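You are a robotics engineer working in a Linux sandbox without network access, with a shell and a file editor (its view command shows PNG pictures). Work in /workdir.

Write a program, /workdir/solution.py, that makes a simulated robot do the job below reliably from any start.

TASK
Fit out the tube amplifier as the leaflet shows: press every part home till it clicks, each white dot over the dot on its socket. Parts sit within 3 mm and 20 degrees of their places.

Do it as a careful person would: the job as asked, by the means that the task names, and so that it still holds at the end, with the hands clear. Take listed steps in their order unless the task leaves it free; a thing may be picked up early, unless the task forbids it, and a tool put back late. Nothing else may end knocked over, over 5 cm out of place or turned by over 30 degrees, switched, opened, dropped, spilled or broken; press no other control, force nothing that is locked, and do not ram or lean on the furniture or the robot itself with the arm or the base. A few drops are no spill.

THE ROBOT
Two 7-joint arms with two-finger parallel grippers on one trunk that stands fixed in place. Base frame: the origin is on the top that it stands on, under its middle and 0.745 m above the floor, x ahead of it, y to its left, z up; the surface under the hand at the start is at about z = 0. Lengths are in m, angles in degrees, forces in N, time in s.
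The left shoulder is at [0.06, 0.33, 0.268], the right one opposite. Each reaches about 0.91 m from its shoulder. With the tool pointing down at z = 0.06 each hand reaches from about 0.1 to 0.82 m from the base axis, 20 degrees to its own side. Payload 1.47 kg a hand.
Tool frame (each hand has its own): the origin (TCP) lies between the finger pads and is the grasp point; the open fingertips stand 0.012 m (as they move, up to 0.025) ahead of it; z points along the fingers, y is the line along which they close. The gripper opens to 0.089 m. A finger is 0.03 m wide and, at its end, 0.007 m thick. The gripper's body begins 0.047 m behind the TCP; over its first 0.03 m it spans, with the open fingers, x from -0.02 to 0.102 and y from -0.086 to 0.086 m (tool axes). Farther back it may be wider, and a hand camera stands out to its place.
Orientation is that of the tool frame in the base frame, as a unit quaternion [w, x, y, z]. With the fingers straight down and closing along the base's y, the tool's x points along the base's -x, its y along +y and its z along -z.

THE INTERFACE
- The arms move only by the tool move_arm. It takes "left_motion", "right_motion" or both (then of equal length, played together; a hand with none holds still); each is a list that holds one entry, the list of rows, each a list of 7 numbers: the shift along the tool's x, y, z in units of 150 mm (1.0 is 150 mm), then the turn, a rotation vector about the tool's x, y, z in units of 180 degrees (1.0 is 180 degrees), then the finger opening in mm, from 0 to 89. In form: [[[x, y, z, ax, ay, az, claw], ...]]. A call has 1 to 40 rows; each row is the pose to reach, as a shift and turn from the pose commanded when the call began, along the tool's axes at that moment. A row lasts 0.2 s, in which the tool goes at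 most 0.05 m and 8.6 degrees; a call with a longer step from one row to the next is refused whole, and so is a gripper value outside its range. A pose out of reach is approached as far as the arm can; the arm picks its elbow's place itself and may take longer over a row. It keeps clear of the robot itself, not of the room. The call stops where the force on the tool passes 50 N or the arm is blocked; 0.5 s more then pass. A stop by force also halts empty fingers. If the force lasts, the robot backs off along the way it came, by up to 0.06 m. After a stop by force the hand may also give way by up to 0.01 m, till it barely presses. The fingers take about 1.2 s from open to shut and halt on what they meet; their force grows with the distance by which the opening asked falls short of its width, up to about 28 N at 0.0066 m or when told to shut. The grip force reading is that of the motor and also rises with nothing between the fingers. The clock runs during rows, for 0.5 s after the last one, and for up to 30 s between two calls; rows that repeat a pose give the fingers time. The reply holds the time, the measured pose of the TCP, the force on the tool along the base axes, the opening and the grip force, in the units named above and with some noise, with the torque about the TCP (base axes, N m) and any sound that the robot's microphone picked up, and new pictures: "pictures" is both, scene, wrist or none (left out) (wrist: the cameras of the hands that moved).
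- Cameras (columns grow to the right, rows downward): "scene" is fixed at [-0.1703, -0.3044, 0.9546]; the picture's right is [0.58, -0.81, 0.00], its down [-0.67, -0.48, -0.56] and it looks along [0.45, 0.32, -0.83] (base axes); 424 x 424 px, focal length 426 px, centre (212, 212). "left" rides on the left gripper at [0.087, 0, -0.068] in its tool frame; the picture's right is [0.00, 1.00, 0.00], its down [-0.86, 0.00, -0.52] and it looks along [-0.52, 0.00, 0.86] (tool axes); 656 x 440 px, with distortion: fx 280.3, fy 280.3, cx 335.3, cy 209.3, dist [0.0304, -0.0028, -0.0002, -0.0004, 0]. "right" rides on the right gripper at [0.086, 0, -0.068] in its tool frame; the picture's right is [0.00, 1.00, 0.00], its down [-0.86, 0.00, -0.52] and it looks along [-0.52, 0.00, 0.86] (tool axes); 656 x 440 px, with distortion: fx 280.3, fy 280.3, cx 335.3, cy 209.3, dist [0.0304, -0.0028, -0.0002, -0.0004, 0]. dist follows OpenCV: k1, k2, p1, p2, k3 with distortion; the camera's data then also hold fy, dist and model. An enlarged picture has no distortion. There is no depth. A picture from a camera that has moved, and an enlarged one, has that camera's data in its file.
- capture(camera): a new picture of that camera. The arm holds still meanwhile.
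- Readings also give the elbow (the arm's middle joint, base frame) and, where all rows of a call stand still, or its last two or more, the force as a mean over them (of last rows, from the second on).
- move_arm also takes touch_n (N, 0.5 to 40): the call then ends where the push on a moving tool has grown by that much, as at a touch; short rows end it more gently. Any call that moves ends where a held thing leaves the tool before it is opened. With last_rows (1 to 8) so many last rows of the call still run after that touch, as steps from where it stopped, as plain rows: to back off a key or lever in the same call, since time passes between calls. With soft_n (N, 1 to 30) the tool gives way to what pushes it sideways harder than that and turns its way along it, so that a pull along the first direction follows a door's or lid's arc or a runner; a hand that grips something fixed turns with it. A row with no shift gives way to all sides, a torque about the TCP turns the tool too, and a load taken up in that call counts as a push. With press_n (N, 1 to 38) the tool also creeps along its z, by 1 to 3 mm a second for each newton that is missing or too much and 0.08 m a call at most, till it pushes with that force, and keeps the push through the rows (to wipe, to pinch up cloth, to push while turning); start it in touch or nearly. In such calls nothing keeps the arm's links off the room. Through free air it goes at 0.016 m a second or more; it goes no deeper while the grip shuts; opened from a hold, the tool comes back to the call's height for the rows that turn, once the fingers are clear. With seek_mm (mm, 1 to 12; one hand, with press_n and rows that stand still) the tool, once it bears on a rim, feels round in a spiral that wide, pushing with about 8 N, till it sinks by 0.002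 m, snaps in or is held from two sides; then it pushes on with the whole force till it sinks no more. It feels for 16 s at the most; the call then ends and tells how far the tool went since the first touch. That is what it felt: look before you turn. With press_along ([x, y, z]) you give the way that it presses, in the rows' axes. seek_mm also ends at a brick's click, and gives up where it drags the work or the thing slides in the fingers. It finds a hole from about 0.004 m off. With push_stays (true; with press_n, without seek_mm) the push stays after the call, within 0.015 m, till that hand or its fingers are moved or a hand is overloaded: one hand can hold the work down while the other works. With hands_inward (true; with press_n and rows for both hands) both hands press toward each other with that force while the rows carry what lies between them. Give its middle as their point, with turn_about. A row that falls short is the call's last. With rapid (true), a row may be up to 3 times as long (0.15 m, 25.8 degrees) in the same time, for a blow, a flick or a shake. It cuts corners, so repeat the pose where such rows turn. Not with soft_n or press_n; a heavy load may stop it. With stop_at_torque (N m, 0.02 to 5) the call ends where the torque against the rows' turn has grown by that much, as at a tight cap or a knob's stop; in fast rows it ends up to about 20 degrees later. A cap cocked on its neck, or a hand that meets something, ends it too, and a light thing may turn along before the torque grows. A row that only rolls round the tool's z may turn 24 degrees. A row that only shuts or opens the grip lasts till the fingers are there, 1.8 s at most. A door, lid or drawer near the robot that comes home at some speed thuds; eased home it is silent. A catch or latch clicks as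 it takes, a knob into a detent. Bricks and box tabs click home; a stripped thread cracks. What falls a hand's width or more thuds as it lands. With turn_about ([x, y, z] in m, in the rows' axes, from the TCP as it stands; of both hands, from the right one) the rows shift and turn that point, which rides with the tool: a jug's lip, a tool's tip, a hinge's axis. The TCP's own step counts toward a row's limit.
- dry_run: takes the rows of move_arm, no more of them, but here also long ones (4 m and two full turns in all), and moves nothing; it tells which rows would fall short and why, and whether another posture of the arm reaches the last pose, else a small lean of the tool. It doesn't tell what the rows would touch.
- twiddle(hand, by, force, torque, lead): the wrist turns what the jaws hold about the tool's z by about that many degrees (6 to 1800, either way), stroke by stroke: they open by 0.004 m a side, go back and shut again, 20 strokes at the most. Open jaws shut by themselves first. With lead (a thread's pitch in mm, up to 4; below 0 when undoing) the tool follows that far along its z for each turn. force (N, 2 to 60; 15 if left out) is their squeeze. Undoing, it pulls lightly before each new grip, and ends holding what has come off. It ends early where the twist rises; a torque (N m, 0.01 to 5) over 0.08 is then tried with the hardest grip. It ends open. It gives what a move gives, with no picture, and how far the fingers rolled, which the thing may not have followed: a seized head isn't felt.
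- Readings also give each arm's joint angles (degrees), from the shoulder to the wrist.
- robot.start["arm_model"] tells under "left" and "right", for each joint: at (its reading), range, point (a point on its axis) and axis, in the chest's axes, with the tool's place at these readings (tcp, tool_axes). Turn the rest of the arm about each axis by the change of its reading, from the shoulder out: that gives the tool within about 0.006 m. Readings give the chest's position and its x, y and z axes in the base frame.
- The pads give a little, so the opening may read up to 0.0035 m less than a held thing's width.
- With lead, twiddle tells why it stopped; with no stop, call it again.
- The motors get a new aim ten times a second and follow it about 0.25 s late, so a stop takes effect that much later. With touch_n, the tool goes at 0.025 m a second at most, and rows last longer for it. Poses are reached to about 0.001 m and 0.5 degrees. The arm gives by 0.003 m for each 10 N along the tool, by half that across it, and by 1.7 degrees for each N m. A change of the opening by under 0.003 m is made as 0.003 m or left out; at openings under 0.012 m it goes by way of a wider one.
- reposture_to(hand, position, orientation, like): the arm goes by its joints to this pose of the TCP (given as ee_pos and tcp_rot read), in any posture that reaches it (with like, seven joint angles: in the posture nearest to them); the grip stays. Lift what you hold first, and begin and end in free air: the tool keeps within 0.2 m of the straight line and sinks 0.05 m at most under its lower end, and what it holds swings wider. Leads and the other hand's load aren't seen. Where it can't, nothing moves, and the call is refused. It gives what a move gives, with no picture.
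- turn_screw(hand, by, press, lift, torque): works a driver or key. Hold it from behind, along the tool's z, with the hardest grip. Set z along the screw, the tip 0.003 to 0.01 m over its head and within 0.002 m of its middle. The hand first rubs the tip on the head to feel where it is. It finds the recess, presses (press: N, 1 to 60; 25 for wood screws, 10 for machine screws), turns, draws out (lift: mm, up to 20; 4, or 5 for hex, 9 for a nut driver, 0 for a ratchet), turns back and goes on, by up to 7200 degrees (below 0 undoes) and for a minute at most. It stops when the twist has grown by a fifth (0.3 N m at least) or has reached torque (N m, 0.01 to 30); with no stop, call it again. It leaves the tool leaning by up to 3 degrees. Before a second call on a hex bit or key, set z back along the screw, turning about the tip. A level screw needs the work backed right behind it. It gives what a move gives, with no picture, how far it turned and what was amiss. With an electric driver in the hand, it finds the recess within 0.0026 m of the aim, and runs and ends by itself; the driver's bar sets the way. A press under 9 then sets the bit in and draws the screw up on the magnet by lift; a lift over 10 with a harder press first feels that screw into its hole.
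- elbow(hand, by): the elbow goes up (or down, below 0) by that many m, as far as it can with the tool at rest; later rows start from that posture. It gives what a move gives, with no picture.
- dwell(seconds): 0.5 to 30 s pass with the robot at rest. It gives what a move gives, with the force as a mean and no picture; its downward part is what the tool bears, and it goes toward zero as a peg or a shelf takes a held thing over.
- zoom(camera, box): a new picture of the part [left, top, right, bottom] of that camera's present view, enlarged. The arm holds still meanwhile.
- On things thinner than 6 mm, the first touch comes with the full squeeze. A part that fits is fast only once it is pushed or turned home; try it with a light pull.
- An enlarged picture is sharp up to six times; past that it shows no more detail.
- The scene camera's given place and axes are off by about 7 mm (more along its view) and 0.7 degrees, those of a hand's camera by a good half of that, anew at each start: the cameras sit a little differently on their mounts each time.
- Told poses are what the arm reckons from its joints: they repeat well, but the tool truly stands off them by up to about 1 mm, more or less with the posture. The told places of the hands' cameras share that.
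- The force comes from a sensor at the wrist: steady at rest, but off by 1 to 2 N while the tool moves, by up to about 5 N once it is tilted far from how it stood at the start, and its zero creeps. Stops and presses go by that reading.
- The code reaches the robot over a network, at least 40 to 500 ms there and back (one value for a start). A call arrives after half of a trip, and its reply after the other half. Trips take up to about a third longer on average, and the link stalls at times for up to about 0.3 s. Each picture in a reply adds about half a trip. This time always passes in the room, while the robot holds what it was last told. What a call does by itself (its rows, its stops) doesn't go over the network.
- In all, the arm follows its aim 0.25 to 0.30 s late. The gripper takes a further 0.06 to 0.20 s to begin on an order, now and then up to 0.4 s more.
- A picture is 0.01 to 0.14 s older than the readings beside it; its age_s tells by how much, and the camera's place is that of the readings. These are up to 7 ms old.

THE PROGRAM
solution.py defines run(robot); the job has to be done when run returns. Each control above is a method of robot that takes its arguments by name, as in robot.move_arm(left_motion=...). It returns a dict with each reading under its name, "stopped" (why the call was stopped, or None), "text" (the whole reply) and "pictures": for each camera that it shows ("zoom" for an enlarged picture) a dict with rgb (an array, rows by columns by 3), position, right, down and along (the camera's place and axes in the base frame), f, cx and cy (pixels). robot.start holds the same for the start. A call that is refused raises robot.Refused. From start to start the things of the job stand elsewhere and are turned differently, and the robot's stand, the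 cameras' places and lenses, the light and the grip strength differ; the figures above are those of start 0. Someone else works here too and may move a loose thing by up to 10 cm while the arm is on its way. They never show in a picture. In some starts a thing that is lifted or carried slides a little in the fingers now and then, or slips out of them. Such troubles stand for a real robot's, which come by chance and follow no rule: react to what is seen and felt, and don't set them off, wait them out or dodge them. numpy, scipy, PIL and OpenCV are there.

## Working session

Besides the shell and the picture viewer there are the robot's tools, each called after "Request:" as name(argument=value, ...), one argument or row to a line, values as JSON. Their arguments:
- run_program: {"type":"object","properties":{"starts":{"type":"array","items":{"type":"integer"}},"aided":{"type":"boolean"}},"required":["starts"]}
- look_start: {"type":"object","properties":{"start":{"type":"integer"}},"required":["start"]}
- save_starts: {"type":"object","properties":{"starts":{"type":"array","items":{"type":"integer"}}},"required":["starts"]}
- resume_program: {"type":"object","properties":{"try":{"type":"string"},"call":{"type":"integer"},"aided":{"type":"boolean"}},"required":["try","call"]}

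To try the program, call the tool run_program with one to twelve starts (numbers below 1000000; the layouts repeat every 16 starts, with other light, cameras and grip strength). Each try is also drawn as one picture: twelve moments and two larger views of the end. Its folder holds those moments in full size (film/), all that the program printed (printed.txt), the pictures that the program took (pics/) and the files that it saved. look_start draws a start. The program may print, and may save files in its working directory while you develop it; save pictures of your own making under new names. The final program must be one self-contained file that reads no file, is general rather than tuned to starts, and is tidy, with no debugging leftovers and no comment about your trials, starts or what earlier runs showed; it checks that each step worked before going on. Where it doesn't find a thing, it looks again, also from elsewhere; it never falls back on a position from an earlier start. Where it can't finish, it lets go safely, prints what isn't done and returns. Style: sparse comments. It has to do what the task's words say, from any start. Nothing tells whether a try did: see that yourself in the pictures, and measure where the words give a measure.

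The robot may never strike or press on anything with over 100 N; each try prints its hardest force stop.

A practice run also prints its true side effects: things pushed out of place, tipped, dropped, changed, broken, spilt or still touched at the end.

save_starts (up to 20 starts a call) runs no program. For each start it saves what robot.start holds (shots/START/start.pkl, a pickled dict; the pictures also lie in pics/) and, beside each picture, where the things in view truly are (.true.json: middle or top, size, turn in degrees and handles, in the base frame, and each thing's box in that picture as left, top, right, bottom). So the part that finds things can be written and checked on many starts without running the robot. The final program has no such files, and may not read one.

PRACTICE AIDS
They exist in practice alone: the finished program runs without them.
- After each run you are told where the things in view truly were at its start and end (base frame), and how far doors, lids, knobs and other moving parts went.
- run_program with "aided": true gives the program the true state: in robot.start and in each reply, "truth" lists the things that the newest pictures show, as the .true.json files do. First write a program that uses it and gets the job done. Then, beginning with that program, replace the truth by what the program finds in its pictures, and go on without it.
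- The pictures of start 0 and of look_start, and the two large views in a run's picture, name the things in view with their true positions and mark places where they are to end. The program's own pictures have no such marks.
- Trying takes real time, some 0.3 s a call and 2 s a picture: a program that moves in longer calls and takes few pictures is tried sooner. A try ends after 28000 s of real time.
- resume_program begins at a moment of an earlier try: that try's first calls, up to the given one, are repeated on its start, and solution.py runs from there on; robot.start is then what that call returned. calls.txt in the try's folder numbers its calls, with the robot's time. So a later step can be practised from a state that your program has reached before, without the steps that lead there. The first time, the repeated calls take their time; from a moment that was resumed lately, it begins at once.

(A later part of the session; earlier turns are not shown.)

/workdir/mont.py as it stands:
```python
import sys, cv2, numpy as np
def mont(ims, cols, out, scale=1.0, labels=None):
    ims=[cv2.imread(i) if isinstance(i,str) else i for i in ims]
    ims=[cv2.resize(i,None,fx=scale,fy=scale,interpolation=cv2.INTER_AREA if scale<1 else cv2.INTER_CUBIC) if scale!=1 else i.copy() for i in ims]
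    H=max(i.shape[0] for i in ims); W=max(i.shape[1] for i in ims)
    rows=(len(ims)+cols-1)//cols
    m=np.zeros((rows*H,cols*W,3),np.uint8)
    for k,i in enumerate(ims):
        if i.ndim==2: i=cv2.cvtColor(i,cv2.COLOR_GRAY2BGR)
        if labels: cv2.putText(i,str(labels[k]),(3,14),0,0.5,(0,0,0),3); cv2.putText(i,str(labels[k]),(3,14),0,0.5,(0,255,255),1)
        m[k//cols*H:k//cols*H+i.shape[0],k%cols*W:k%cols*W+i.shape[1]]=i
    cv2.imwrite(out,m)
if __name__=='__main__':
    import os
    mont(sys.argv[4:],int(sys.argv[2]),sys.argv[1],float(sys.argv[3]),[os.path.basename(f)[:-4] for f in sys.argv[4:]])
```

```bash
cd /workdir && sed -n 1,330p src/g_job.py
```

```text
# ---------------------------------------------------------------- the job

class Job:
    def __init__(self, robot):
        self.robot, self.ear = robot, Ear()
        self.hands = [Hand(robot, name, self.ear) for name in ("left", "right")]
        self.bench = Bench(self.hands)
        self.random = np.random.default_rng(0)
        self.misses, self.bumps, self.snags, self.sweeps = [], [], 0, 0
        self.stale, self.wary = True, False

    def other(self, hand):
        return self.hands[hand.side > 0]

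    def obstacles(self, hand, without=None):
        other = self.other(hand)
        carried = [Thing(other.held.shapes, other.tool @ other.held.pose)] if other.held else []
        return [t for t in self.bench.things() if t is not without] + [gripper_at(other.tool, other.width)] + carried

    # ---- getting about

    def travel(self, hand, goal, opening=None):
        """Up, across and down to the goal, by the lowest way that is clear."""
        chain, clutter = hand.chain, Clutter(self.obstacles(hand))
        points, final = body(max(hand.width, opening or 0), hand.held), chain.solve(goal)
        hand.balked.append(goal)
        detours = None, (0.32, 0, 0.5), (0.42, 0, 0.5), (0.3, 0.4, 1), (0.3, 0.4, 0)
        for detour, height in itertools.product(detours, (0.18, 0.23, 0.29)):
            up, over = (pose.shifted(Z * max(0, height - pose.apply(points)[:, 2].min())) for pose in (hand.aim, goal))
            postures = [chain.follow(q, [pose]) for q, pose in ((hand.q, up), (final, over))]
            if chain.strain(postures[1]) == np.inf or postures[0] is None:
                continue
            stops = [over]
            if detour:
                x, homeward, share = detour
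                halfway = postures[0] + share * (postures[1] - postures[0])
                y = (1 - homeward) * (up.p + over.p)[1] / 2 + homeward * hand.base[1]
                stops.insert(0, Pose(np.array([x, y, max(up.p[2], over.p[2])]), chain.forward(halfway)[0].R))
                postures.insert(1, chain.converge(halfway, stops[0]))
                if chain.strain(postures[1]) == np.inf:
                    continue
            way = [chain.forward(q)[0] for a, b in zip(postures, postures[1:]) for q in np.linspace(a, b, 20)]
            room = clutter.clearance(points, [up, over], 0.03)
            if (clutter.clearance(points, way, 0.03) < room - 0.3 * abs(room) - 0.001
                    or clutter.clearance(body(opening or hand.width, hand.held), between(over, goal, 0.015)) < 0):
                continue
            if up.gap(hand.aim)[0] > 0.003:
                hand.go(up)
            if all(hand.swing_to(stop, posture) for stop, posture in zip(stops, postures[1:])):
                if opening not in (None, hand.asked):
                    hand.jaws(opening)
                if over.gap(goal)[0] > 0:
                    hand.go(goal)
                hand.balked.pop()
                return
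        raise Setback(f"the {hand.name} hand has no clear way to its goal")

    def park(self, hand, work=None):
        """Put the hand aside. Its shoulder bulges to one side, which is turned away from work close to it."""
        way, out = 40, 0.37
        if work is not None and np.linalg.norm((work - hand.base)[:2]) < 0.24:
            toward = heading(work - hand.base) * hand.side
            way, out = min(toward + 38, 40) if toward > -50 else toward + 182, 0.43
        spot = hand.base + out * level(way * hand.side) + Z * 0.34
        if np.linalg.norm(hand.tool.p - spot) > 0.02:
            if np.linalg.norm((self.other(hand).tool.p - hand.base)[:2]) < 0.26 and hand.tool.p[2] > 0.3:
                self.park(self.other(hand))
            yaws = way * hand.side + np.arange(-135, 136, 45)
            self.travel(hand, min((Pose(spot, pointing_down(yaw)) for yaw in yaws), key=hand.effort))

    def back_off(self):
        for hand in self.hands:
            if hand.tool.p[2] < 0.17:
                hand.feel(hand.aim.advanced(-0.03), 15, 0.005)

    # ---- looking

    def sweep(self):
        """Pictures of the whole table, from other places each time."""
        views, height = [], (0.35, 0.31, 0.39)[self.sweeps % 3]
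        scatter = 0.035 if self.sweeps else 0.0
        self.sweeps += 1
        for hand in sorted(self.hands, key=lambda hand: hand.tool.p[1] * hand.side):
            self.park(self.other(hand))
            for x, y, side in ((0.30, 0.64, 60), (0.50, 0.58, 20), (0.50, 0.36, 0), (0.44, 0.14, 0), (0.36, -0.04, -45),
                               (0.25, 0.0, -90), (0.25, 0.18, -80), (0.28, 0.38, -30), (0.22, 0.54, 60)):
                eye = np.array([x, y * hand.side, height]) + self.random.uniform(-scatter, scatter, 3) * [1, 1, 0]
                with contextlib.suppress(Setback):
                    self.travel(hand, hand.camera_at(eye, eye - Z, side * hand.side), None if hand.held else OPEN)
                    views.append(hand.capture())
        return views

    def survey(self):
        """Find everything on the table, and true up the cameras on it. Looks a second time if a part is missing."""
        bench, views = self.bench, []
        for _ in range(2):
            views += self.sweep()
            bench.fixtures = find_fixtures(views)
            self.true_up(bench.fixtures, views, (16, 10, 6, 4))
            bench.loose = bench.parts_in(views)
            self.true_up(bench.fixtures + bench.loose, views, (5, 3, 3))
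            for part in bench.loose:
                bench.rest(part)
            present = [part.kind for part in bench.loose + [hand.held for hand in self.hands if hand.held]]
            wanted = [seat.kind for seat in bench.seats if not seat.filled]
            if all(present.count(kind) >= wanted.count(kind) for kind in KINDS):
                break
        self.stale, self.wary = False, False

    def true_up(self, things, views, reaches):
        trims = fit(things, views, reaches, slack=(0.006, 0.012))
        for hand in self.hands:
            hand.trim = hand.trim @ trims.get(hand.name, Pose())

    def look(self, hand, part, bearing=None):
        """A picture of the part from the handiest side that is free; given a bearing, from well aside of that."""
        clutter, target, options = Clutter(self.obstacles(hand, part)), part.middle, []
        for way, side, aside in itertools.product(range(0, 360, 30), (0, 45, -45, 90, -90), (0.09, 0.14)):
            eye = target * [1, 1, 0] + aside * level(way) + Z * max(0.255, target[2] + 0.21)
            cost = abs(side) / 150 + abs(abs(part.pose.axis @ level(way)) - 0.7) / 2 + 10 * (aside - 0.09)
            apart = 100 if bearing is None else abs(wrap(way - bearing))
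            if apart > 50:
                options.append((cost + abs(apart - 100) / 40, (way, eye, hand.camera_at(eye, target, way + side))))

        def surcharge(option):
            _, eye, pose = option
            sights = np.linspace([target, *part.ends], eye, 30)[2:15]
            hidden = np.mean(clutter.distances(sights.reshape(-1, 3), 0.005).reshape(-1, 3).min(0) < 0.002)
            cost = 2 * hidden + tightness(clutter.clearance(body(OPEN), [pose], 0.04) - 0.015, 0.025)
            return cost + hand.effort(pose, pose.shifted(Z * 0.04)) if cost < np.inf else cost

        choice = cheapest(options, surcharge)[1]
        if not choice:
            raise Setback(f"the {hand.name} hand cannot look at the {part.kind.name}")
        self.travel(hand, choice[2], OPEN)
        return hand.capture(), choice[0]

    def recheck(self, fixtures, views):
        """Follow small shifts of the fixtures. A big one calls for a survey, unless there has just been one."""
        for thing in fixtures:
            seen = replace(thing)
            fit([seen], views, (9, 5, 3, 3))
            if seen.support > 0.5:
                thing.pose = seen.pose
            elif seen.support < 0.35 and seen.seen > 150 and self.wary:
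                raise Moved("the chassis or a board is not where it was")

    # ---- taking up and laying down

    def seat_stretch(self, hand, seat):
        return hand.stretch(self.bench.home(seat).apply(Z * seat.kind.reach))

    def serving(self, hand, kind):
        return min([self.seat_stretch(hand, seat) for seat in self.bench.vacant(kind)], default=0)

    def choose_grip(self, hand, part, limit=20):
        """The best grip for that hand and its cost, given which hand would then press the part home."""
        serving = {CROWN: self.serving(hand, part.kind), WAIST: self.serving(self.other(hand), part.kind)}
        serving[SHIFT], efforts = min(serving.values()), {}

        def reach(grip):
            tool = part.pose @ grip.tool
            key = tuple(np.round(np.r_[tool.p / 0.02, 7 * tool.R.ravel()]))
            if key not in efforts:
                efforts[key] = hand.effort(tool.advanced(-0.06), tool, tool.shifted(Z * 0.2))
            return efforts[key] + serving[grip.use] + 3 * tool.kinship([miss for _, miss in self.misses], 0.008, 12)

        caution = 1 + min(2, sum(np.linalg.norm(bump - part.middle) < 0.04 for bump in self.bumps))
        return best_grip(part, [thing for thing in self.bench.things() if thing is not part], reach, caution, limit)

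    def fetch(self, kind):
        """Take up the handiest loose part of that kind, with the hand that suits both the part and its seat."""
        bench, best, choice, self.snags = self.bench, 25, None, 0
        pairs = [(hand, part) for hand in self.hands for part in bench.loose if part.kind is kind]
        for hand, part in sorted(pairs, key=lambda pair: pair[0].stretch(pair[1].middle)):
            cost = sum((1 + (who is hand) / 2) * (np.linalg.norm(tool.p - part.middle) < 0.07) for who, tool in self.misses)
            cost -= 3 * bench.on_chassis(part)
            cost += min(self.choose_grip(hand, part, best - cost)[0], 14 + hand.stretch(part.middle))
            if cost < best:
                best, choice = cost, (hand, part)
        if not choice:
            raise Moved(f"no loose {kind.name} is in sight")
        hand, part = choice
        self.misses.append((hand, Pose(part.middle)))
        self.park(self.other(hand), part.middle)
        first, bearing = self.look(hand, part)
        views = [first, self.look(hand, part, bearing)[0]]
        self.recheck(bench.fixtures[:3], views)
        bench.update(views, part.middle)
        there = [p for p in bench.loose if p.kind is kind and np.linalg.norm(p.middle - part.middle) < 0.04]
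        if not there:
            raise Setback(f"the {kind.name} is not where it was")
        self.take(hand, min(there, key=lambda p: np.linalg.norm(p.middle - part.middle)), views)
        self.misses = [miss for miss in self.misses if np.linalg.norm(miss[1].p - part.middle) > 0.07]

    def take(self, hand, part, views):
        cost, grip = self.choose_grip(hand, part)
        if cost > 9 and part.tilt > 60 and self.coax(hand, part):
            return
        if not grip:
            raise Setback(f"there is no room to grip the {part.kind.name}")
        self.misses.append((hand, part.pose @ grip.tool))
        self.travel(hand, (part.pose @ grip.tool).advanced(-0.055), grip.opening)
        last, seen = hand.capture(), replace(part)
        fit([seen], [last], (8, 4))
        if seen.support < 0.5 or np.linalg.norm(last.project(seen.middle) - last.project(part.middle)) > 7:
            raise Setback(f"the {part.kind.name} has moved")
        seen = replace(part)
        fit([seen], views + [last], (4, 3))
        part.pose = seen.pose if grip.use != CROWN and part.kind.waists else part.pose.shifted(seen.middle - part.middle)
        self.bench.rest(part)
        goal = part.pose @ grip.tool
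        if not hand.feel(goal.advanced(-0.008), 5, 0.005) and hand.feel(goal, 4):
            hand.move(hand.aim.advanced(-0.001))
        if hand.tool.gap(goal)[0] > 0.0045:
            self.bumps.append(part.middle)
            raise Setback(f"the fingers met something beside the {part.kind.name}")
        self.shut(hand, grip, part)
        self.bench.loose.remove(part)
        hand.feel(hand.aim.shifted(Z * 0.022), 15, 0.005)

    def coax(self, hand, part):
        """Roll a part that lies hemmed in toward more room, with the shut fingertips on top; tells whether it tried."""
        clutter, points = Clutter(self.obstacles(hand, part)), part.pose.apply(part.kind.surface)
        upper, across = points[points[:, 2] > part.middle[2]], unit(cross(Z, part.pose.axis))
        room = {side: clutter.distances(upper + 0.009 * side * across, 0.015).min() for side in (-1, 0, 1)}
        side = max(room, key=room.get)
        if room[side] < room[0] + 0.003:
            return False
        way, top = side * across, np.r_[part.middle[:2], points[:, 2].max() + fingertip(0)]

        def surcharge(start):
            poses = start, start.shifted(0.018 * way)
            return tightness(clutter.clearance(body(0), poses)) + hand.effort(start.shifted(Z * 0.06), *poses)

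        starts = [Pose(top + 0.005 * way, pointing_down(heading(way) + yaw)) for yaw in (0, 180)]
        start = cheapest([(0, start) for start in starts], surcharge)[1]
        if start:
            self.travel(hand, start.shifted(Z * 0.03), 0)
            if hand.feel(start.shifted(Z * 0.008), 4, 0.005) or hand.feel(start.shifted(-Z * 0.004), 3, 0.0015):
                hand.feel(hand.aim.shifted(0.018 * way - Z * 0.0015), 10)
                part.pose = part.pose.shifted(0.009 * way)
            hand.move(hand.aim.shifted(Z * 0.03), stride=0.015)
        return bool(start)

    def shut(self, hand, grip, part):
        """Shut the fingers on a part; they centre it between them."""
        hand.jaws(0)
        if abs(hand.width + 0.0005 - grip.width) > 0.0045:
            hand.jaws(grip.opening)
            raise Setback(f"the fingers did not close on the {part.kind.name} as they should")
        held = hand.tool.inverse() @ part.pose
        if abs(held.axis[1]) < 0.5:
            held = Pose(held.p * [1, 0, 1], rodrigues(swing(held.axis, held.axis * [1, 0, 1])) @ held.R)
        hand.held, hand.grip = replace(part, pose=held), replace(grip, width=hand.width)
        hand.sure, self.wary = not part.kind.waists, True

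    def set_down(self, hand):
        """Put what the hand holds on a free spot: level if it is long, else as upright as the fingers allow."""
        held, points, floor = hand.held, body(hand.width, hand.held), self.bench.floors()
        wanted = 90 if held.kind.waists and angle(held.pose.axis, -Z) > 40 else 0
        lean = min((turn(Y, a) for a in range(-40, 41)),
                   key=lambda R: abs(angle(DOWN @ R @ held.pose.axis, Z) - wanted) + 0.1 * angle(R[2], Z))
        square = np.array(list(itertools.product(np.linspace(-1, 1, 9), np.linspace(-1, 1, 7), [0])))
        self.park(self.other(hand))
        clutter, options = Clutter(self.obstacles(hand)), []
        ahead = {taker: self.serving(self.other(taker) if wanted else taker, held.kind) for taker in self.hands}
        spots = [np.array([x, y, 0]) for x in np.arange(0.2, 0.54, 0.02) for y in np.arange(-0.56, 0.62, 0.02)]
        spots = [(np.linalg.norm(spot - hand.aim.p) + 2 * abs(spot[0] - 0.33)
                  + min(ahead[taker] + 12 * max(0, abs(np.linalg.norm(spot - taker.base) - 0.38) - 0.13) for taker in ahead),
                  spot) for spot in spots if floor(spot[None]) is not None]
        for yaw, margin in itertools.product(range(0, 360, 30), (0.02, 0.006)):
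            R = pointing_down(yaw) @ lean
            offset = np.r_[(R @ held.middle)[:2], (points @ R[2]).min()]
            half = [held.kind.length / 2 if wanted else held.kind.radius + margin, held.kind.radius + margin, 0]
            patch = (square * half) @ turn(Z, heading(R @ held.pose.axis)).T
            cost = hand.aim.gap(Pose(hand.aim.p, R))[1] / 600 + 0.012 / margin
            options += [(cost + more, (spot, R, offset, patch)) for more, spot in spots]

        def goal_for(spot, R, offset, patch):
            height = floor(spot + patch)
            return None if height is None else Pose(spot + Z * height - offset, R)

        def surcharge(option):
            goal = goal_for(*option)
            if not goal or clutter.clearance(body(hand.width + 0.016), [goal.shifted(Z * 0.008)]) < 0.005:
                return np.inf
            return hand.effort(goal, goal.shifted(Z * 0.2))

        choice = cheapest(options, surcharge)[1]
        if not choice:
            raise Setback(f"there is no free spot for the {held.kind.name}")
        goal = goal_for(*choice)
        self.travel(hand, goal.shifted(Z * 0.025))
        if not hand.feel(goal.shifted(Z * 0.008), 4, 0.005):
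            hand.feel(goal.shifted(-Z * 0.003), 2.5, 0.0015)
        self.bench.loose.append(Thing(held.shapes, hand.tool @ held.pose))
        hand.let_go(0.016, Z * 0.05)

    # ---- between the hands

    def meeting_places(self, hand):
        """Part poses in the air, top toward the other hand and +x toward this one, with their costs."""
        for x, y, turned, tilt in itertools.product((0.32, 0.38), (0.06, 0.0), (0, 20, -20), (45, 35, 55)):
            toward = level(90 * hand.side + turned)
            cos, sin = level(tilt)[:2]
            yield (abs(turned) / 80 + abs(tilt - 45) / 50 + 2 * (x - 0.32) + 2 * (0.06 - y),
                   Pose(np.array([x, y * hand.side, 0.235]), frame(cos * Z - sin * toward, toward)))

    def pass_over(self, giver):
        """The other hand takes the part: by the crown if it is held by the waist, else by the waist."""
        taker, held, options = self.other(giver), giver.held, []
        giving, clutter = held.pose.inverse(), Clutter(self.bench.things())
        use, lower = (CROWN, giver) if giver.grip.use == WAIST else (WAIST, taker)
        for cost, grip in grips_beside(held.kind, use, giving, giver.width):
            if use == CROWN and held.keyed:
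                cost += min(5, self.best_seat(taker, replace(held, pose=grip.tool.inverse()), grip.width)[0])
            bearing = heading(-(giving if use == CROWN else grip.tool).axis)
            options += [(cost + more, (grip, place, place.rolled(-bearing))) for more, place in self.meeting_places(lower)]

        def surcharge(option):
            grip, _, pose = option
            poses = pose @ giving, (pose @ grip.tool).advanced(-0.07), pose @ grip.tool
            return (tightness(clutter.clearance(body(0.05), poses, 0.03) - 0.015, 0.015)
                    + giver.effort(poses[0]) + taker.effort(*poses[1:]))

        choice = cheapest(options, surcharge)[1]
        if not choice:
```

```bash
cd /workdir && sed -n 331,640p src/g_job.py
```

```text
            return self.set_down(giver)
        grip, place, pose = choice
        goal = pose @ grip.tool
        self.park(taker)
        self.travel(giver, pose @ giving)
        self.travel(taker, goal.advanced(-0.07), grip.opening)
        self.confirm(giver, [hand.capture().within(giver.tool) for hand in self.hands])
        try:
            if not taker.move(goal.advanced(-0.04)) or taker.feel(goal, 6, 0.005):
                raise Setback(f"the {taker.name} hand touched the {held.kind.name} too soon")
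            self.shut(taker, grip, replace(held, pose=pose))
        except Setback:
            taker.move(goal.advanced(-0.07))
            raise
        giver.let_go(0.02, 0.07 * (place.R[:, 0] if use == CROWN else place.axis))
        if use == CROWN:
            self.inspect(taker, place)

    def confirm(self, hand, views):
        """Check that a part still sits in the fingers as it was taken."""
        seen = refind(hand.held, views)
        settle(seen, views)
        if seen.support > 0.5 and np.linalg.norm(seen.ends - hand.held.ends, axis=1).max() > 0.005:
            hand.held = seen
            raise Setback(f"the {seen.kind.name} sits askew in the fingers")

    def inspect(self, hand, place=None):
        """Roll the part before the other camera, to learn just how it sits in the fingers and where its dot is."""
        viewer, held = self.other(hand), hand.held
        watching = Pose(np.array([0.085, 0, 0.022]), frame(-X, -Z))
        if place is None:
            plain = Pose(Z * (held.kind.reach + 0.02), DOWN)
            options = [(cost, (place, place.rolled(roll) @ plain))
                       for cost, place in self.meeting_places(viewer) for roll in range(0, 360, 90)]
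            choice = cheapest(options, lambda option: hand.effort(option[1]) + viewer.effort(option[0] @ watching))[1]
            if not choice:
                raise Setback(f"the {held.kind.name} cannot be shown to the other hand")
            place = choice[0]
            self.park(viewer)
            self.travel(hand, choice[1])
        self.travel(viewer, place @ watching, OPEN)
        wrist, views = np.degrees(hand.q[6]), []
        rolls = np.linspace(-145, 145, 6) if held.kind.dot else np.clip(wrist, -70, 70) + np.array([-80, 0, 80])
        for roll in rolls[::1 if wrist < 0 else -1] + self.random.uniform(-15, 15):
            hand.roll_to(roll)
            views.append(viewer.capture().within(hand.tool))
        self.measure(hand, views)

    def measure(self, hand, views):
        held = refind(hand.held, views)
        if held.support < 0.5:
            raise Setback(f"the {held.kind.name} does not show clearly in the fingers")
        hand.held = held
        if held.kind.dot:
            bearing, clarity = find_dot(held, views)
            if clarity < 15:
                raise Setback(f"the dot of the {held.kind.name} does not show")
            held.pose, held.keyed = held.pose.rolled(bearing), True
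        hand.sure = True

    # ---- pressing home

    def best_seat(self, hand, held, width):
        """The cost, seat and turn at which the hand can best press home a part that it holds like that."""
        bench, clutter = self.bench, Clutter(self.bench.things())
        if angle(held.pose.axis, -Z) > 12:
            return np.inf, None

        def surcharge(option):
            goal = bench.home(option[0]).rolled(option[1]) @ held.pose.inverse()
            way = [goal.shifted(Z * up) for up in (0.001, 0.012, 0.026, 0.044, 0.07)]
            cost = tightness(clutter.clearance(body(width + 0.008), way), 0.006)
            return cost + hand.effort(goal, way[-1], goal.shifted(-Z * 0.015)) if cost < np.inf else cost

        yaws = {yaw: abs(yaw) / 8 for yaw in (0, 4, -4, 8, -8)} if held.kind.dot else dict.fromkeys(range(0, 360, 10), 0)
        seats = {seat: seat.tries + 2 - self.seat_stretch(self.other(hand), seat) / 4 for seat in bench.vacant(held.kind)
                 if all(part.distance(bench.home(seat).apply(Z * 0.02)) > held.kind.radius for part in bench.loose)}
        return cheapest([(seats[seat] + yaws[yaw], (seat, yaw)) for seat in seats for yaw in yaws], surcharge)

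    def insert(self, hand):
        kind, bench, ear = hand.held.kind, self.bench, self.ear
        choice = self.best_seat(hand, hand.held, hand.width)[1]
        if not choice:
            if self.wary and any(map(bench.on_chassis, bench.loose)):
                raise Moved("something seems to lie on the chassis")
            self.snags += 2
            return self.pass_over(hand) if kind.waists and self.serving(hand, kind) < 6 else self.set_down(hand)
        (seat, yaw), clicks = choice, ear.clicks
        from_home = Pose().rolled(yaw) @ hand.held.pose.inverse()
        self.park(self.other(hand), bench.home(seat).p)
        self.take_aim(hand, bench.home(seat) @ from_home)
        goal = bench.home(seat) @ from_home
        self.travel(hand, goal.shifted(Z * (kind.hover - kind.home)))
        seat.tries, hand.sure = seat.tries + 1, False
        self.push(hand, seat, goal)
        clicked = ear.clicks > clicks
        if not clicked and kind is not SHIELD and not self.caught(hand):
            raise Setback(f"the {kind.name} is not in its socket")
        seat.hand, seat.grip = hand, replace(hand.grip, tool=bench.home(seat).inverse() @ hand.tool)
        seat.filled, seat.pressed, seat.clicked = True, clicked, clicked
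        hand.let_go(0.008, Z * (kind.length - kind.reach + 0.025))

    def take_aim(self, hand, goal):
        """Find the chassis anew from over the goal, with the camera on opposite sides so that its error cancels."""
        high, views = goal.shifted(Z * (0.18 - goal.apply(body(hand.width, hand.held))[:, 2].min())), []
        about = cheapest([(9 - abs(roll) / 20, high.rolled(roll)) for roll in (180, 150, -150, 120, -120)], hand.effort)[1]
        if about:
            with contextlib.suppress(Setback):
                self.travel(hand, about)
                views.append(hand.capture())
        self.travel(hand, high)
        views.append(hand.capture())
        self.recheck([self.bench.chassis], views)

    def push(self, hand, seat, goal):
        """Feel about for the mouth of the socket, and press the part in."""
        kind, ear, clicks, free = seat.kind, self.ear, self.ear.clicks, hand.force
        lattice = [kind.play * 3 ** 0.5 * (i * level(0) + j * level(60)) for i in range(-3, 4) for j in range(-3, 4)]
        offsets = sorted((goal.R @ way * [1, 1, 0] for way in lattice if np.linalg.norm(way) < 0.003), key=np.linalg.norm)
        rim = kind.rim - kind.home
        clear, deep, first = rim + (0.008 if kind.waists else 0.003), rim / 2, True
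        if hand.feel(goal.shifted(Z * clear), 5, 0.004):
            hand.move(hand.aim.shifted(Z * 0.006))
            raise Setback(f"the {kind.name} meets something over its socket")
        while offsets:
            offset = offsets.pop(0)
            aim = goal.shifted(offset)
            hand.move(aim.shifted(Z * clear))
            aside = (hand.force - free) * [1, 1, 0]
            if np.linalg.norm(aside) > 1.2:
                offsets = [other for other in offsets if (other - offset) @ unit(aside) > 0.0003]
                continue
            entered = self.sink(hand, seat, aim, deep)
            over = hand.tool.p[2] - goal.p[2]
            if first and not entered and over < rim - 0.001:
                hand.ease()
                entered = self.caught(hand) and self.sink(hand, seat, aim, rim)
            if ear.pops and ear.clicks == clicks:
                back = aim if entered else goal
                hand.move(back.shifted(Z * over))
                hand.move(hand.aim)
                if ear.pops:
                    hand.feel(back.shifted(Z * (kind.hover - kind.home)), 8, 0.004)
                    raise Setback(f"a part has come loose at the {kind.name}")
            if entered:
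                return hand.ease()
            clear, deep, first = max(rim + 0.003 if first else clear, over + 0.002), max(deep, over - 0.0035), False
            hand.move(aim.shifted(Z * clear))
        raise Setback(f"the {kind.name} does not go into its socket")

    def sink(self, hand, seat, goal, deep):
        """Bear down on the socket, firmly once the part gives way or is less than deep over its goal; tells which."""
        kind, clicks, entered, touched = seat.kind, self.ear.clicks, False, None
        for push in hand.bear(goal.shifted(-Z * 0.005)):
            off, clicked = hand.tool.p - goal.p, self.ear.clicks > clicks
            if push > 2.5 and touched is None:
                touched, deep = off[2], max(deep, off[2] - (0.003 if kind.probe < 5 else 0.0015))
            entered |= clicked or off[2] < deep
            if not clicked and np.linalg.norm(off[:2]) > 0.004:
                hand.ease()
                hand.feel(hand.aim.shifted(Z * (kind.hover - kind.home)), 8, 0.004)
                raise Setback(f"the {kind.name} slides off its socket")
            if push > (3 if clicked else kind.firm if entered else kind.probe + seat.tries - 1):
                break
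        return entered

    @staticmethod
    def caught(hand):
        """Whether the socket holds the part from both sides."""
        here = hand.aim
        for way in (1, -1):
            met = hand.feel(here.shifted(way * 0.006 * here.R[:, 1]), 3, 0.001)
            hand.move(here)
            if not met:
                return False
        return True

    def thumb(self, seat):
        """Press on the top of a part that stands in its socket, with the shut fingertips, till something is heard."""
        hand, kind, ear, home = seat.hand, seat.kind, self.ear, self.bench.home(seat)
        top = Pose(home.apply(Z * (kind.length + fingertip(0))), frame(-Z, home.R @ seat.grip.tool.R[:, 0]))
        self.park(self.other(hand), home.p)
        self.travel(hand, top.shifted(Z * 0.022), 0)
        hand.feel(top.shifted(Z * 0.007), 4, 0.004)
        before = ear.clicks, len(ear.pops)
        for push in hand.bear(top.shifted(-Z * 0.005)):
            over, heard = hand.tool.p[2] - top.p[2], before != (ear.clicks, len(ear.pops))
            if push > (3 if heard else 2 * kind.probe if over > 0.7 * (kind.rim - kind.home) else 45):
                break
        hand.ease()
        hand.move(top.shifted(Z * 0.022), stride=0.015)
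        if over < -0.005 and not heard:
            seat.filled = False
            raise Moved(f"the {kind.name} no longer stands in its socket")

    def pull_out(self, seat):
        """Take hold again of a part in its socket and pull; tells whether it came out, and is now in the hand."""
        hand, kind, home = seat.hand, seat.kind, self.bench.home(seat)
        tool, clear = home @ seat.grip.tool, Z * (kind.length - kind.reach + 0.025)
        self.park(self.other(hand), home.p)
        self.travel(hand, tool.shifted(clear), seat.grip.width + 0.008)
        hand.feel(tool, 5, 0.004)
        self.shut(hand, seat.grip, Thing([kind], home))
        seat.filled = any(pull > 18 for pull in hand.bear(tool.shifted(Z * (kind.rim - kind.home + 0.003))))
        hand.ease()
        if seat.filled:
            hand.let_go(0.008, clear)
        else:
            hand.sure = False
            hand.feel(hand.aim.shifted(Z * (kind.hover - kind.rim)), 8, 0.004)
        return not seat.filled

    def press(self, seat):
        """Press home a part that has not clicked yet. One that still does not is taken out, to be put in afresh."""
        ear, clicks = self.ear, self.ear.clicks
        self.thumb(seat)
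        seat.clicked, pops = ear.clicks > clicks, len(ear.pops)
        if not seat.clicked and seat.tries < 5 and self.pull_out(seat):
            del ear.pops[pops:]
            raise Setback(f"the {seat.kind.name} did not click")
        seat.pressed = True

    def mend(self):
        """Press again on the parts around the place where one popped loose, till it clicks."""
        bench, pops, count = self.bench, self.ear.pops, len(self.ear.pops)
        uppermost = {seat.at: seat for seat in bench.seats if seat.filled}.values()
        for seat in sorted(uppermost, key=lambda seat: np.linalg.norm((bench.home(seat).p - pops[-1])[:2]))[:3]:
            if not seat.pressed and self.pull_out(seat):
                return
            self.thumb(seat)
            if len(pops) < count:
                return
        pops.pop()

    # ---- the whole

    def step(self, kind):
        hand = next((hand for hand in self.hands if hand.held), None)
        if self.stale:
            self.survey()
        elif not hand:
            # Putting on a shield can loosen the tube in it, so no shield is pressed home before all are on.
            if self.ear.pops:
                self.mend()
            elif self.bench.unpressed() and not (kind is SHIELD and self.bench.vacant(kind)):
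                self.press(self.bench.unpressed()[0])
            else:
                self.fetch(kind)
        elif hand.grip.use == SHIFT or hand.held.kind is not kind or self.snags > 5 or self.ear.pops:
            self.set_down(hand)
        elif hand.grip.use == WAIST:
            self.pass_over(hand)
        elif hand.sure:
            self.insert(hand)
        elif kind.waists:
            self.inspect(hand)
        else:
            self.set_down(hand)

    def persist(self, step, finished):
        """Repeat a step till the work is finished, backing off after each setback; tells whether it was."""
        patience, troubled = 45, False
        while not finished() and patience > 0:
            patience -= 6 if self.stale else 1
            try:
                if troubled:
                    self.back_off()
                troubled = False
                step()
            except (Setback, self.robot.Refused) as setback:
                print(f"Setback: {setback}")
                self.snags += 1
                self.stale |= isinstance(setback, Moved)
                troubled = True
        return finished()

    def fit_all(self, kind):
        def work_left():
            return 2 * len(self.bench.vacant(kind)) + len(self.bench.unpressed()) + len(self.ear.pops)

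        while left := work_left():
            for hand in self.hands:
                hand.balked.clear()
            if not self.persist(lambda: self.step(kind), lambda: work_left() < left):
                return

    def clear_hands(self):
        self.stale = False
        for hand in self.hands:
            self.persist(lambda: self.set_down(hand), lambda: not hand.held)
        for hand in sorted(self.hands, key=lambda hand: hand.tool.p[2]):
            with contextlib.suppress(Setback):
                self.park(hand)


def run(robot):
    job = Job(robot)
    for kind in KINDS:
        job.fit_all(kind)
    job.clear_hands()
    undone = [seat.kind.name for seat in job.bench.seats if not (seat.filled and seat.clicked)]
    print("Not pressed home: " + ", ".join(undone) if undone else "Every part is pressed home.")
```

```bash
cd /workdir && cat tmp/ev34.py && cat tmp/miss.py && cat tmp/kn.py && cat exp/harness.py && cat exp/x.py
```

```text
"""python3 tmp/ev34.py RUNGLOB [look] [hand] : perception against the truth of aided runs"""
import sys; sys.path.insert(0,'/workdir'); sys.path.insert(0,'/workdir/tmp')
from rv import *
from raster import layout
from inhand import sequences,true_pose
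import glob,collections; np.set_printoptions(precision=1,suppress=True,linewidth=170)
S=collections.defaultdict(list); quiet='q' in sys.argv
for d in sorted(glob.glob('/workdir/runs/'+sys.argv[1])):
    run=d.split('/')[-1]; n=int(run.split('start')[-1]); R=list(recs(run)); lab=layout(n%16)[1]
    if 'look' in sys.argv:
        for a,b in zip(R,R[1:]):
            if why(a)!='look' or why(b)!='look' or b['n']-a['n']>8 or a['fixtures'][0][1][0][0]!=b['fixtures'][0][1][0][0]: continue
            V=[mk(a),mk(b)]; B=Bench([]); B.fixtures=fixtures(b)
            for s,f in zip(B.seats,b['done']): s.filled=f
            for t in B.fixtures[:3]:
                s=replace(t); fit([s],V,(9,5,3,3)); t.pose=s.pose if s.support>.5 else t.pose
            P=B.parts_in(V); aim=meeting([v.pose.p for v in V],[v.pose.R@turn(X,12)@Z for v in V])
            for t in b['truth']:
                k=[k for k in KINDS if NAMES[k.label-8] in t['name'] and 'board' not in t['name']]; c=np.array(t['centre'])
                if not k or np.linalg.norm(c-aim)>.075 or B.chassis.distance(c*[1,1,0]+Z*.02)<0: continue
                k=k[0]; p=min(P,key=lambda p:np.linalg.norm(p.middle-c),default=None); main=np.linalg.norm(c-aim)<.015
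                if not p or np.linalg.norm(p.middle-c)>.015: S['missing',main].append(1); print(run[-3:],b['n'],'MISSING',k.name,t['tilt'],main); continue
                e=1000*np.linalg.norm(p.middle-c); da=abs(p.tilt-t['tilt']); L=[Q for kd,Q in lab if kd is k and np.linalg.norm(Q.apply(Z*k.length/2)-c)<.004]
                flip=bool(L) and angle(L[0].axis,p.pose.axis)>120
                if main: S['look',k.name].append((e,da,flip))
                if p.kind is not k or (e>3.5 and main) or da>15 or flip: print(run[-3:],b['n'],k.name,'as',p.kind.name if p.kind is not k else '','err %.1f tilt %d est %.0f'%(e,t['tilt'],p.tilt),'FLIP'*flip,'sense %.2f sup %.2f'%(sense(p,V),p.support),'main'*int(main))
    if 'hand' in sys.argv:
        for seq in sequences(R):
            w,name,kind,P,rs=seq
            if not kind.waists: continue
            T=[truth(r,kind,(heldof(r)[1]@P).apply(Z*kind.length/2)) for r in rs]
            flipped=all(t and abs(180-t['tilt']-angle((heldof(r)[1]@P).axis,Z))<20 for r,t in zip(rs,T))
            t=true_pose(seq); V=[mk(r).within(heldof(r)[1]) for r in rs]; e=refind(Thing([kind],P),V); s=sense(e,V)
            if flipped or s<.05*len(V): print(run[-3:],rs[0]['n'],w,kind.name,'FLIPPED'*flipped,'sense %.2f'%s,'sup %.2f'%e.support)
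            if flipped or not t: continue
            end=0 if w=='inspect' else 1; d=lambda Q:np.r_[(Q.apply(Z*kind.length*end)-t[0].apply(Z*kind.length*end))*1000,angle(Q.axis,t[0].axis)]
            S[w,kind.name].append(np.r_[d(e.pose),s/len(V)*10])
            if np.abs(d(e.pose)[:3]).max()>(2.5 if w=='inspect' else 4): print(run[-3:],rs[0]['n'],w,kind.name,'nominal',d(P),'est',d(e.pose),round(e.support,2),e.matched)
for k,v in sorted(S.items(),key=str):
    v=np.array(v,float); print(k,len(v),*(() if v.ndim<2 else ('mean',v.mean(0),'sd',v.std(0),'max',np.abs(v).max(0))))
import sys; sys.path.insert(0,'/workdir'); sys.path.insert(0,'/workdir/tmp')
from rv import *
np.set_printoptions(precision=1,suppress=True,linewidth=170)
ims=[]
for arg in sys.argv[2:]:
    s,n=arg.split(':'); R=list(recs(sys.argv[1]+'_start'+s)); i=[r['n'] for r in R].index(int(n)); a,b=R[i-1:i+1]; V=[mk(a),mk(b)]; B=Bench([]); B.fixtures=fixtures(b)
    aim=meeting([v.pose.p for v in V],[v.pose.R@turn(X,12)@Z for v in V])
    for t in B.fixtures[:3]:
        s_=replace(t); fit([s_],V,(9,5,3,3)); t.pose=s_.pose if s_.support>.5 else t.pose
    F=[p for p in find_parts(V) if np.linalg.norm(p.middle-aim)<.06]; fit(F,V,(10,8,5)); print(arg,'aim',aim*1000,[(t['name'][-9:],t['centre'],t['tilt']) for t in b['truth'] if np.linalg.norm(aim-t['centre'])<.03])
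    for p in F:
        settle(p,V); ang=angle(*[cross(p.pose.axis,v.pose.p-p.middle) for v in V]); print('   ',p.kind.name,p.middle*1000,'tilt %.0f sup %.2f n %d gap %.1f dihedral %.0f'%(p.tilt,p.support,p.matched,1000*B.gap_under(p),ang))
    for v in V: ims+=[crop(draw(v,F),v.project(aim),200,170),crop(draw(v,F,True),v.project(aim),200,170)]
grid(ims,8,'/workdir/tmp/o.png',1)
import sys; sys.path.insert(0,'/workdir'); sys.path.insert(0,'/workdir/tmp')
from rv import *
import glob
ims=[]; out=[]
for d in sorted(glob.glob('/workdir/runs/034*')):
    run=d.split('/')[-1]; R=list(recs(run))
    for i,r in enumerate(R):
        if why(r)!='take' or i<2 or why(R[i-1])!='look': continue
        T=Pose(*r['tool']); t=truth(r,KNOB,T.apply(Z*.07))
        if not t or np.linalg.norm(T.apply(Z*.07)-t['centre'])>.025: continue
        rs=R[i-2:i+1]; nx=[x for x in R[i+1:i+3] if why(x)=='take_aim']; out.append((run,r['n'],t,rs,nx))
pickle.dump(out,open('/workdir/tmp/kn.pkl','wb')); print(len(out),[(o[0][-3:],o[1],o[2]['tilt']) for o in out if o[2]['tilt']>5])
for run,n,t,rs,nx in [o for o in out if o[2]['tilt']>50][:9]+out[:2]:
    for r in rs+(nx[-1:] or rs[-1:]):
        v=mk(r); c=t['centre'] if why(r)!='take_aim' else (heldof(r)[1]@heldof(r)[2].pose).apply(Z*.008); u=v.project(c); s=int(v.f*.022/np.linalg.norm(v.pose.p-c))*2
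        H=cv2.resize(cv2.applyColorMap(v.odds[...,-1],cv2.COLORMAP_JET)*(v.odds[...,13:14]>128),tuple(v.size.tolist()),interpolation=cv2.INTER_NEAREST)
        ims+=[cv2.resize(crop(x,u,s,s),(120,120),interpolation=cv2.INTER_CUBIC) for x in (np.ascontiguousarray(v.rgb[...,::-1]),H)]
grid(ims,8,'/workdir/tmp/o.png')
import pickle, time, os, traceback
np.set_printoptions(precision=1,suppress=True,linewidth=170)
START=int(os.getcwd().split('start')[-1].split('_')[0]) if 'start' in os.getcwd() else 0
NAMES=['rectifier','power','capacitor','radio','shield','knob','jewel']
def labels(k):
    out=[]
    for l in pickle.load(open(f'/workdir/tmp/lab{k}.pkl','rb')):
        kind=KINDS[l['kind']]; ax=np.sin(np.radians(l['tilt']))*level(l['az'])+np.cos(np.radians(l['tilt']))*Z
        out.append(Thing([kind],along(np.array(l['c'])-ax*kind.length/2,ax)))
    return out
class Spy:
    def __init__(s,robot): s.r=robot; s.start=robot.start; s.Refused=robot.Refused; s.n=0; s.truth=robot.start.get('truth',[]); s.t=0; s.job=None
    def __getattr__(s,name):
        def call(**k):
            try: r=getattr(s.r,name)(**k)
            except s.Refused as e: log('   REFUSED',name,str(e)[:200],k.get('position'),np.round(k.get('like',0)),[np.degrees(h.q).round() for h in s.job.hands]); raise
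            if name=='reposture_to':
                q=np.array(r[k['hand']+'_joint angles']); h=s.job.hands[k['hand']=='right']
                print(s.n,k['hand'],'dq',np.abs(q-np.degrees(h.q)).max().round(),'t',round(r['time_s']-s.t,1),'dev',np.abs(q-k['like']).max().round(),'q',q.round(),'elbow z',r[k['hand']+'_elbow'][2],'err',(np.array(r[k['hand']+'_ee_pos'])-k['position'])*1000,file=MOVES,flush=True)
            if s.t>CAP: raise TimeUp()
            s.n+=1; s.last=r['text']; s.t=r.get('time_s',s.t); s.truth=r.get('truth',s.truth)
            h=re.search('heard:.*',r['text'])
            if h: log('   ',h.group(0))
            if r.get('stopped') and 'as much as was asked' not in r['stopped']: log('   STOPPED',r['stopped'][:200])
            return r
        return call
class TimeUp(Exception): pass
EXTRA=dict; CAP=2600; ONLY=None; SPY=None; MOVES=open('moves.txt','w'); LOG=open('log.txt','w'); PICS=open('views.pkl','wb')
def log(*a): print(f'[{SPY.n} {SPY.t:.0f}s]',*a,file=LOG,flush=True)
def true_of(kind,point):
    c=[t for t in SPY.truth if NAMES[kind.label-8] in t['name']]
    return min(c,key=lambda t:np.linalg.norm(point-t['centre'])) if c else None
def versus(tag,kind,pose):
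    m=pose.apply(Z*kind.length/2); t=true_of(kind,m)
    if t: log('   ',tag,'true-est',(t['centre']-m)*1000,'tilt',t['tilt'],round(angle(pose.axis,Z)),'yaw',t['yaw'],round(wrap(heading(pose.R[:,0])+90)))
    return t
def tup(P): return (P.p.copy(),P.R.copy())
_view=Hand.capture
def view(self):
    v=_view(self); J=SPY.job; import inspect as I
    stack=[f.function for f in I.stack(0)]
    v.rec=dict(jpg=cv2.imencode('.jpg',v.rgb,[1,96,cv2.IMWRITE_JPEG_SAMPLING_FACTOR,cv2.IMWRITE_JPEG_SAMPLING_FACTOR_444])[1],hand=v.hand,f=v.f,centre=v.centre,size=v.size,opening=self.width,
        told=tup(v.told),tool=tup(v.tool),pose=tup(v.pose),stack=stack,n=SPY.n,truth=SPY.truth,hands=[(tup(h.tool),h.width,h.held and (h.held.kind.label,tup(h.held.pose))) for h in J.hands],
        fixtures=[([CHASSIS,TUBE_BOARD,SMALL_BOARD,LEAFLET].index(t.shapes),tup(t.pose)) for t in J.bench.fixtures],loose=[(t.kind.label,tup(t.pose)) for t in J.bench.loose],done=[s.filled for s in J.bench.seats],**EXTRA())
    pickle.dump(v.rec,PICS); PICS.flush(); return v
Hand.capture=view
def show(x): return x.name if isinstance(x,(Hand,Kind)) else (x.kind.name,x.at) if isinstance(x,Seat) else (x.middle*1000).round() if isinstance(x,Thing) and x.kind else ''
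def around(name,before=None,after=None,cls=Job):
    f=getattr(cls,name)
    def g(self,*a,**k):
        if before: before(self,*a)
        try: r=f(self,*a,**k)
        except Setback:
            if after: after(self,'FAIL',*a)
            raise
        if after: after(self,r,*a)
        return r
    setattr(cls,name,g)
for n in ('survey','fetch','take','set_down','pass_over','insert','thumb','pull_out','mend','coax'): around(n,lambda J,*a,n=n:log(n,*map(show,a)))
def _surveyed(J,r):
    B=J.bench; log('    found',[sum(p.kind is k for p in B.loose) for k in KINDS],'fix',[([CHASSIS,TUBE_BOARD,SMALL_BOARD,LEAFLET].index(t.shapes),round(t.support,2)) for t in B.fixtures],'trim',[(h.trim.p*1000).round(1).tolist() for h in J.hands])
around('survey',None,_surveyed)
def _shut0(J,hand,grip,part): log('    grip',hand.name,grip.use,f'cost {grip.cost:.1f} lean {angle(hand.tool.axis,-Z):.0f} w {grip.width*1000:.1f} open {grip.opening*1000:.0f} F',hand.force); versus('before',part.kind,part.pose)
around('shut',_shut0,lambda J,r,hand,*a:log(f'    width {hand.width*1000:.1f} force',hand.force))
_refind=refind
def refind(held,views):
    r=_refind(held,views); log('    refind',(r.ends-held.ends).ravel()*1000,round(r.support,2),r.matched); return r
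_dot=find_dot
def find_dot(part,views):
    r=_dot(part,views); log('    dot',round(r[0]),round(r[1])); return r
def _measured(J,r,hand,views):
    if hand.held: log('    held foot',hand.held.pose.p*1000,'tilt',np.degrees(hand.held.pose.axis[:2]),round(hand.held.support,2)); versus('held',hand.held.kind,hand.tool@hand.held.pose)
around('measure',None,_measured)
def _re0(J,fx,views):
    out=[]
    for t in fx: s=replace(t); fit([s],views,(9,5,3,3)); out.append((round(s.support,2),int(s.seen),round(1000*s.pose.gap(t.pose)[0],1)))
    if any(a<.6 and b>50 or c>1.5 for a,b,c in out): log('    recheck',out)
around('recheck',_re0)
def _push0(J,hand,seat,goal):
    J._goal=goal
    if SPY.truth: hand.capture()
    log('    seat',hand.name,seat.at,'try',seat.tries,'tool x',round(heading(goal.R[:,0])),'chassis',round(heading(J.bench.chassis.pose.R[:,0])),'lean',round(angle(goal.axis,-Z),1)); versus('hover',seat.kind,hand.tool@hand.held.pose); J._home=seat.kind.home; J._c=J.ear.clicks
def _push1(J,r,hand,seat,goal):
    d=(hand.tool.p-goal.p)*1000; log('    pushed',seat.kind.name,r,'clicks',J.ear.clicks-J._c,'F',hand.force,'off base',d[:2],'tool',(goal.R.T@d)[:2],'z %.1f'%d[2]); versus('home',seat.kind,J.bench.home(seat))
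around('push',_push0,_push1)
_caught=Job.caught
def caught(hand): r=_caught(hand); log('    caught',r); return r
Job.caught=staticmethod(caught)
def _go(h,r,goal,*a):
    if r=='FAIL': log('    short',h.name,(h.tool.p*1000).round(),'goal',(goal.p*1000).round(),'turn',round(h.tool.gap(goal)[1]),'q',[np.degrees(k.q).round() for k in SPY.job.hands],'F',h.force)
around('go',None,_go,Hand)
def _tr(J,r,h,goal,*a):
    if r=='FAIL': log('    travel',h.name,(h.tool.p*1000).round(),'goal',(goal.p*1000).round(),goal.axis,'q',np.degrees(h.q).round())
around('travel',None,_tr)
around('thumb',lambda J,seat:setattr(J,'_home',seat.kind.home),lambda J,r,seat:versus('home',seat.kind,J.bench.home(seat)))
_bear=Hand.bear
def bear(self,goal):
    out=[]; F0=self.force; low=.005 if goal.p[2]<self.tool.p[2] else -.011
    try:
        for p in _bear(self,goal):
            e=(self.tool.p-goal.p)*1000; f=self.force-F0
            out.append(f'{e[2]+1000*(SPY.job._home-low):.1f}:{p:.0f}'+(f'/{np.hypot(*f[:2]):.0f}' if np.hypot(*f[:2])>2 else '')+(f'~{np.hypot(*e[:2]):.1f}' if np.hypot(*e[:2])>1 else '')); yield p
    finally: log('    bear',' '.join(out))
Hand.bear=bear
import builtins
def print(*a,**k):
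    if 'file' in k: return builtins.print(*a,**k)
    log('**',*a)
_run=run
def run(robot):
    global SPY
    SPY=Spy(robot); J=SPY.job=Job(SPY)
    try:
        for kind in (ONLY or KINDS): J.fit_all(kind)
        J.clear_hands()
    except Exception: log(traceback.format_exc()[-1500:])
    import resource
    builtins.print('cpu',round(time.process_time()),'t',round(SPY.t),'MB',resource.getrusage(0).ru_maxrss//1000,'clicked',''.join('x' if s.clicked and s.filled else 'o' if s.filled else '.' for s in J.bench.seats))
RECS=open('moves.pkl','wb'); _arrive=Hand.arrive
def arrive(self,reply,goal):
    pickle.dump(dict(n=SPY.n,t=SPY.t,hand=self.name,goal=tup(goal),p=reply[self.name+'_ee_pos'],rot=reply[self.name+'_tcp_rot'],q=reply[self.name+'_joint angles'],F=reply[self.name+'_contact_force'],M=reply[self.name+'_moment'],w=reply[self.name+'_grip_width'],stopped=reply['stopped'],
        held=self.held and (self.held.kind.label,tup(self.held.pose)),heard=re.findall('heard:.*',reply['text']),tag=getattr(SPY,'tag',None) if 'tag' in SPY.__dict__ else None),RECS); RECS.flush()
    return _arrive(self,reply,goal)
Hand.arrive=arrive
CAP=2700
```

```bash
cd /workdir && cat rv.py && cat ed.py && cat build.py && ls runs | tail -50 | tr '\n' ' '
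```

```text
"""offline helpers for views.pkl of harness runs"""
from lib import *
import lib, vw, pickle, sys
from mont import mont
np.set_printoptions(precision=1,suppress=True,linewidth=170)
NAMES=['rectifier','power','capacitor','radio','shield','knob','jewel']
FIX=[CHASSIS,TUBE_BOARD,SMALL_BOARD,LEAFLET]
def why(r): return next(f for f in r['stack'] if f not in('view','travel','g','follow','capture','<listcomp>','_stands'))
def mk(r,net=True):
    v=View.__new__(View); v.rgb=vw.rgb(r); v.f,v.centre,v.size,v.hand=r['f'],r['centre'],r['size'],r['hand']; v.told=Pose(*r['told']); v.pose=Pose(*r['pose']); v.tool=Pose(*r['tool']); v.r=r
    return study(v) if net else v
def recs(run): return vw.views('/workdir/runs/'+run)
PAL=np.array([[0,0,0],[90,140,200],[40,80,140],[110,110,110],[60,60,60],[230,230,230],[0,160,0],[200,0,200],[0,100,255],[0,0,255],[255,100,0],[255,255,0],[150,255,150],[0,255,255],[255,150,255]],np.uint8)
def labs(v): return cv2.resize(PAL[v.odds[...,:-1].argmax(-1)],tuple(v.size.tolist()),interpolation=cv2.INTER_NEAREST)
def draw(v,things,label=False,col=(0,255,0)):
    im=labs(v) if label else np.ascontiguousarray(v.rgb[...,::-1])
    for t in things:
        for s in t.shapes:
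            if s.label==ROOM or v.pose.local(t.pose.apply(s.corners))[:,2].min()<.02: continue
            try: pts=outline(s.meshes,t.pose,v,2)[0]
            except Exception: continue
            for u in np.clip(v.project(t.pose.apply(pts)),0,v.size-1): im[int(round(u[1])),int(round(u[0]))]=col
    return im
def crop(im,u,w,h):
    x,y=int(np.clip(u[0]-w/2,0,im.shape[1]-w)),int(np.clip(u[1]-h/2,0,im.shape[0]-h)); return im[y:y+h,x:x+w]
def grid(ims,cols,out,scale=1):
    h,w=ims[0].shape[:2]; ims=ims+[np.zeros_like(ims[0])]*(-len(ims)%cols)
    g=np.vstack([np.hstack(ims[i:i+cols]) for i in range(0,len(ims),cols)]); cv2.imwrite(out,cv2.resize(g,None,fx=scale,fy=scale,interpolation=cv2.INTER_CUBIC))
def heldof(r):
    for name,(tool,w,h) in zip(('left','right'),r['hands']):
        if h: return name,Pose(*tool),Thing([KINDS[h[0]-8]],Pose(*h[1]))
def fixtures(r): return [Thing(FIX[k],Pose(*P)) for k,P in r['fixtures']]
def loose(r): return [Thing([KINDS[l-8]],Pose(*P)) for l,P in r['loose']]
def truth(r,kind,point):
    c=[t for t in r['truth'] if NAMES[kind.label-8] in t['name']]
    return min(c,key=lambda t:np.linalg.norm(point-t['centre'])) if c else None
def jobof(r,start=0):
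    class Rb: Refused=KeyboardInterrupt
    rb=Rb(); rb.start=pickle.load(open(f'/workdir/shots/{start%16}/start.pkl','rb')); J=Job(rb); B=J.bench; B.fixtures=fixtures(r); B.loose=loose(r)
    for s,d in zip(B.seats,r['done']): s.filled=d
    for h,(tool,w,held) in zip(J.hands,r['hands']):
        h.tool=h.aim=Pose(*tool); h.width=w; q=h.chain.solve(h.tool); h.q=h.q if q is None else q
        if held: h.held=Thing([KINDS[held[0]-8]],Pose(*held[1]))
    return J
F={k[0].upper():f'/workdir/src/{k}.py' for k in('a_base','b_arm','c_shapes','d_sight','e_grips','f_bench','g_job')}
def sub(f,a,b):
    f=F.get(f,f); s=open(f).read(); assert s.count(a)==1,(f,a,s.count(a)); open(f,'w').write(s.replace(a,b))
def cut(f,a,b,new):
    f=F.get(f,f); s=open(f).read(); i=s.index(a); j=s.index(b,i); open(f,'w').write(s[:i]+new+s[j:])
import sys, glob
s=''.join(open(f).read() for f in sorted(glob.glob('/workdir/src/*.py'))); w=open('/workdir/tmp/weights.py').read()
open('/workdir/lib.py','w').write(s+w)
args=sys.argv[1:]
if args!=['lib']:
    for a in args: s+='\n\n'+open(a).read()
    open('/workdir/solution.py','w').write(s+w)
027_start55 027_start56 027_start67 028_start0 029_start64 029_start69 029_start70 029_start71 030_start80 030_start81 030_start82 030_start83 030_start84 030_start85 030_start87 030_start88 030_start89 030_start90 030_start93 030_start94 031_start0 031_start3 032_start100 032_start104 032_start96 033_start101 033_start102 033_start105 033_start107 033_start109 033_start110 033_start111 033_start116 033_start120 033_start97 033_start98 033_start99 034_start128 034_start129 034_start130 034_start131 034_start132 034_start134 034_start135 034_start136 034_start137 034_start139 034_start140 034_start143 036_start139 
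```

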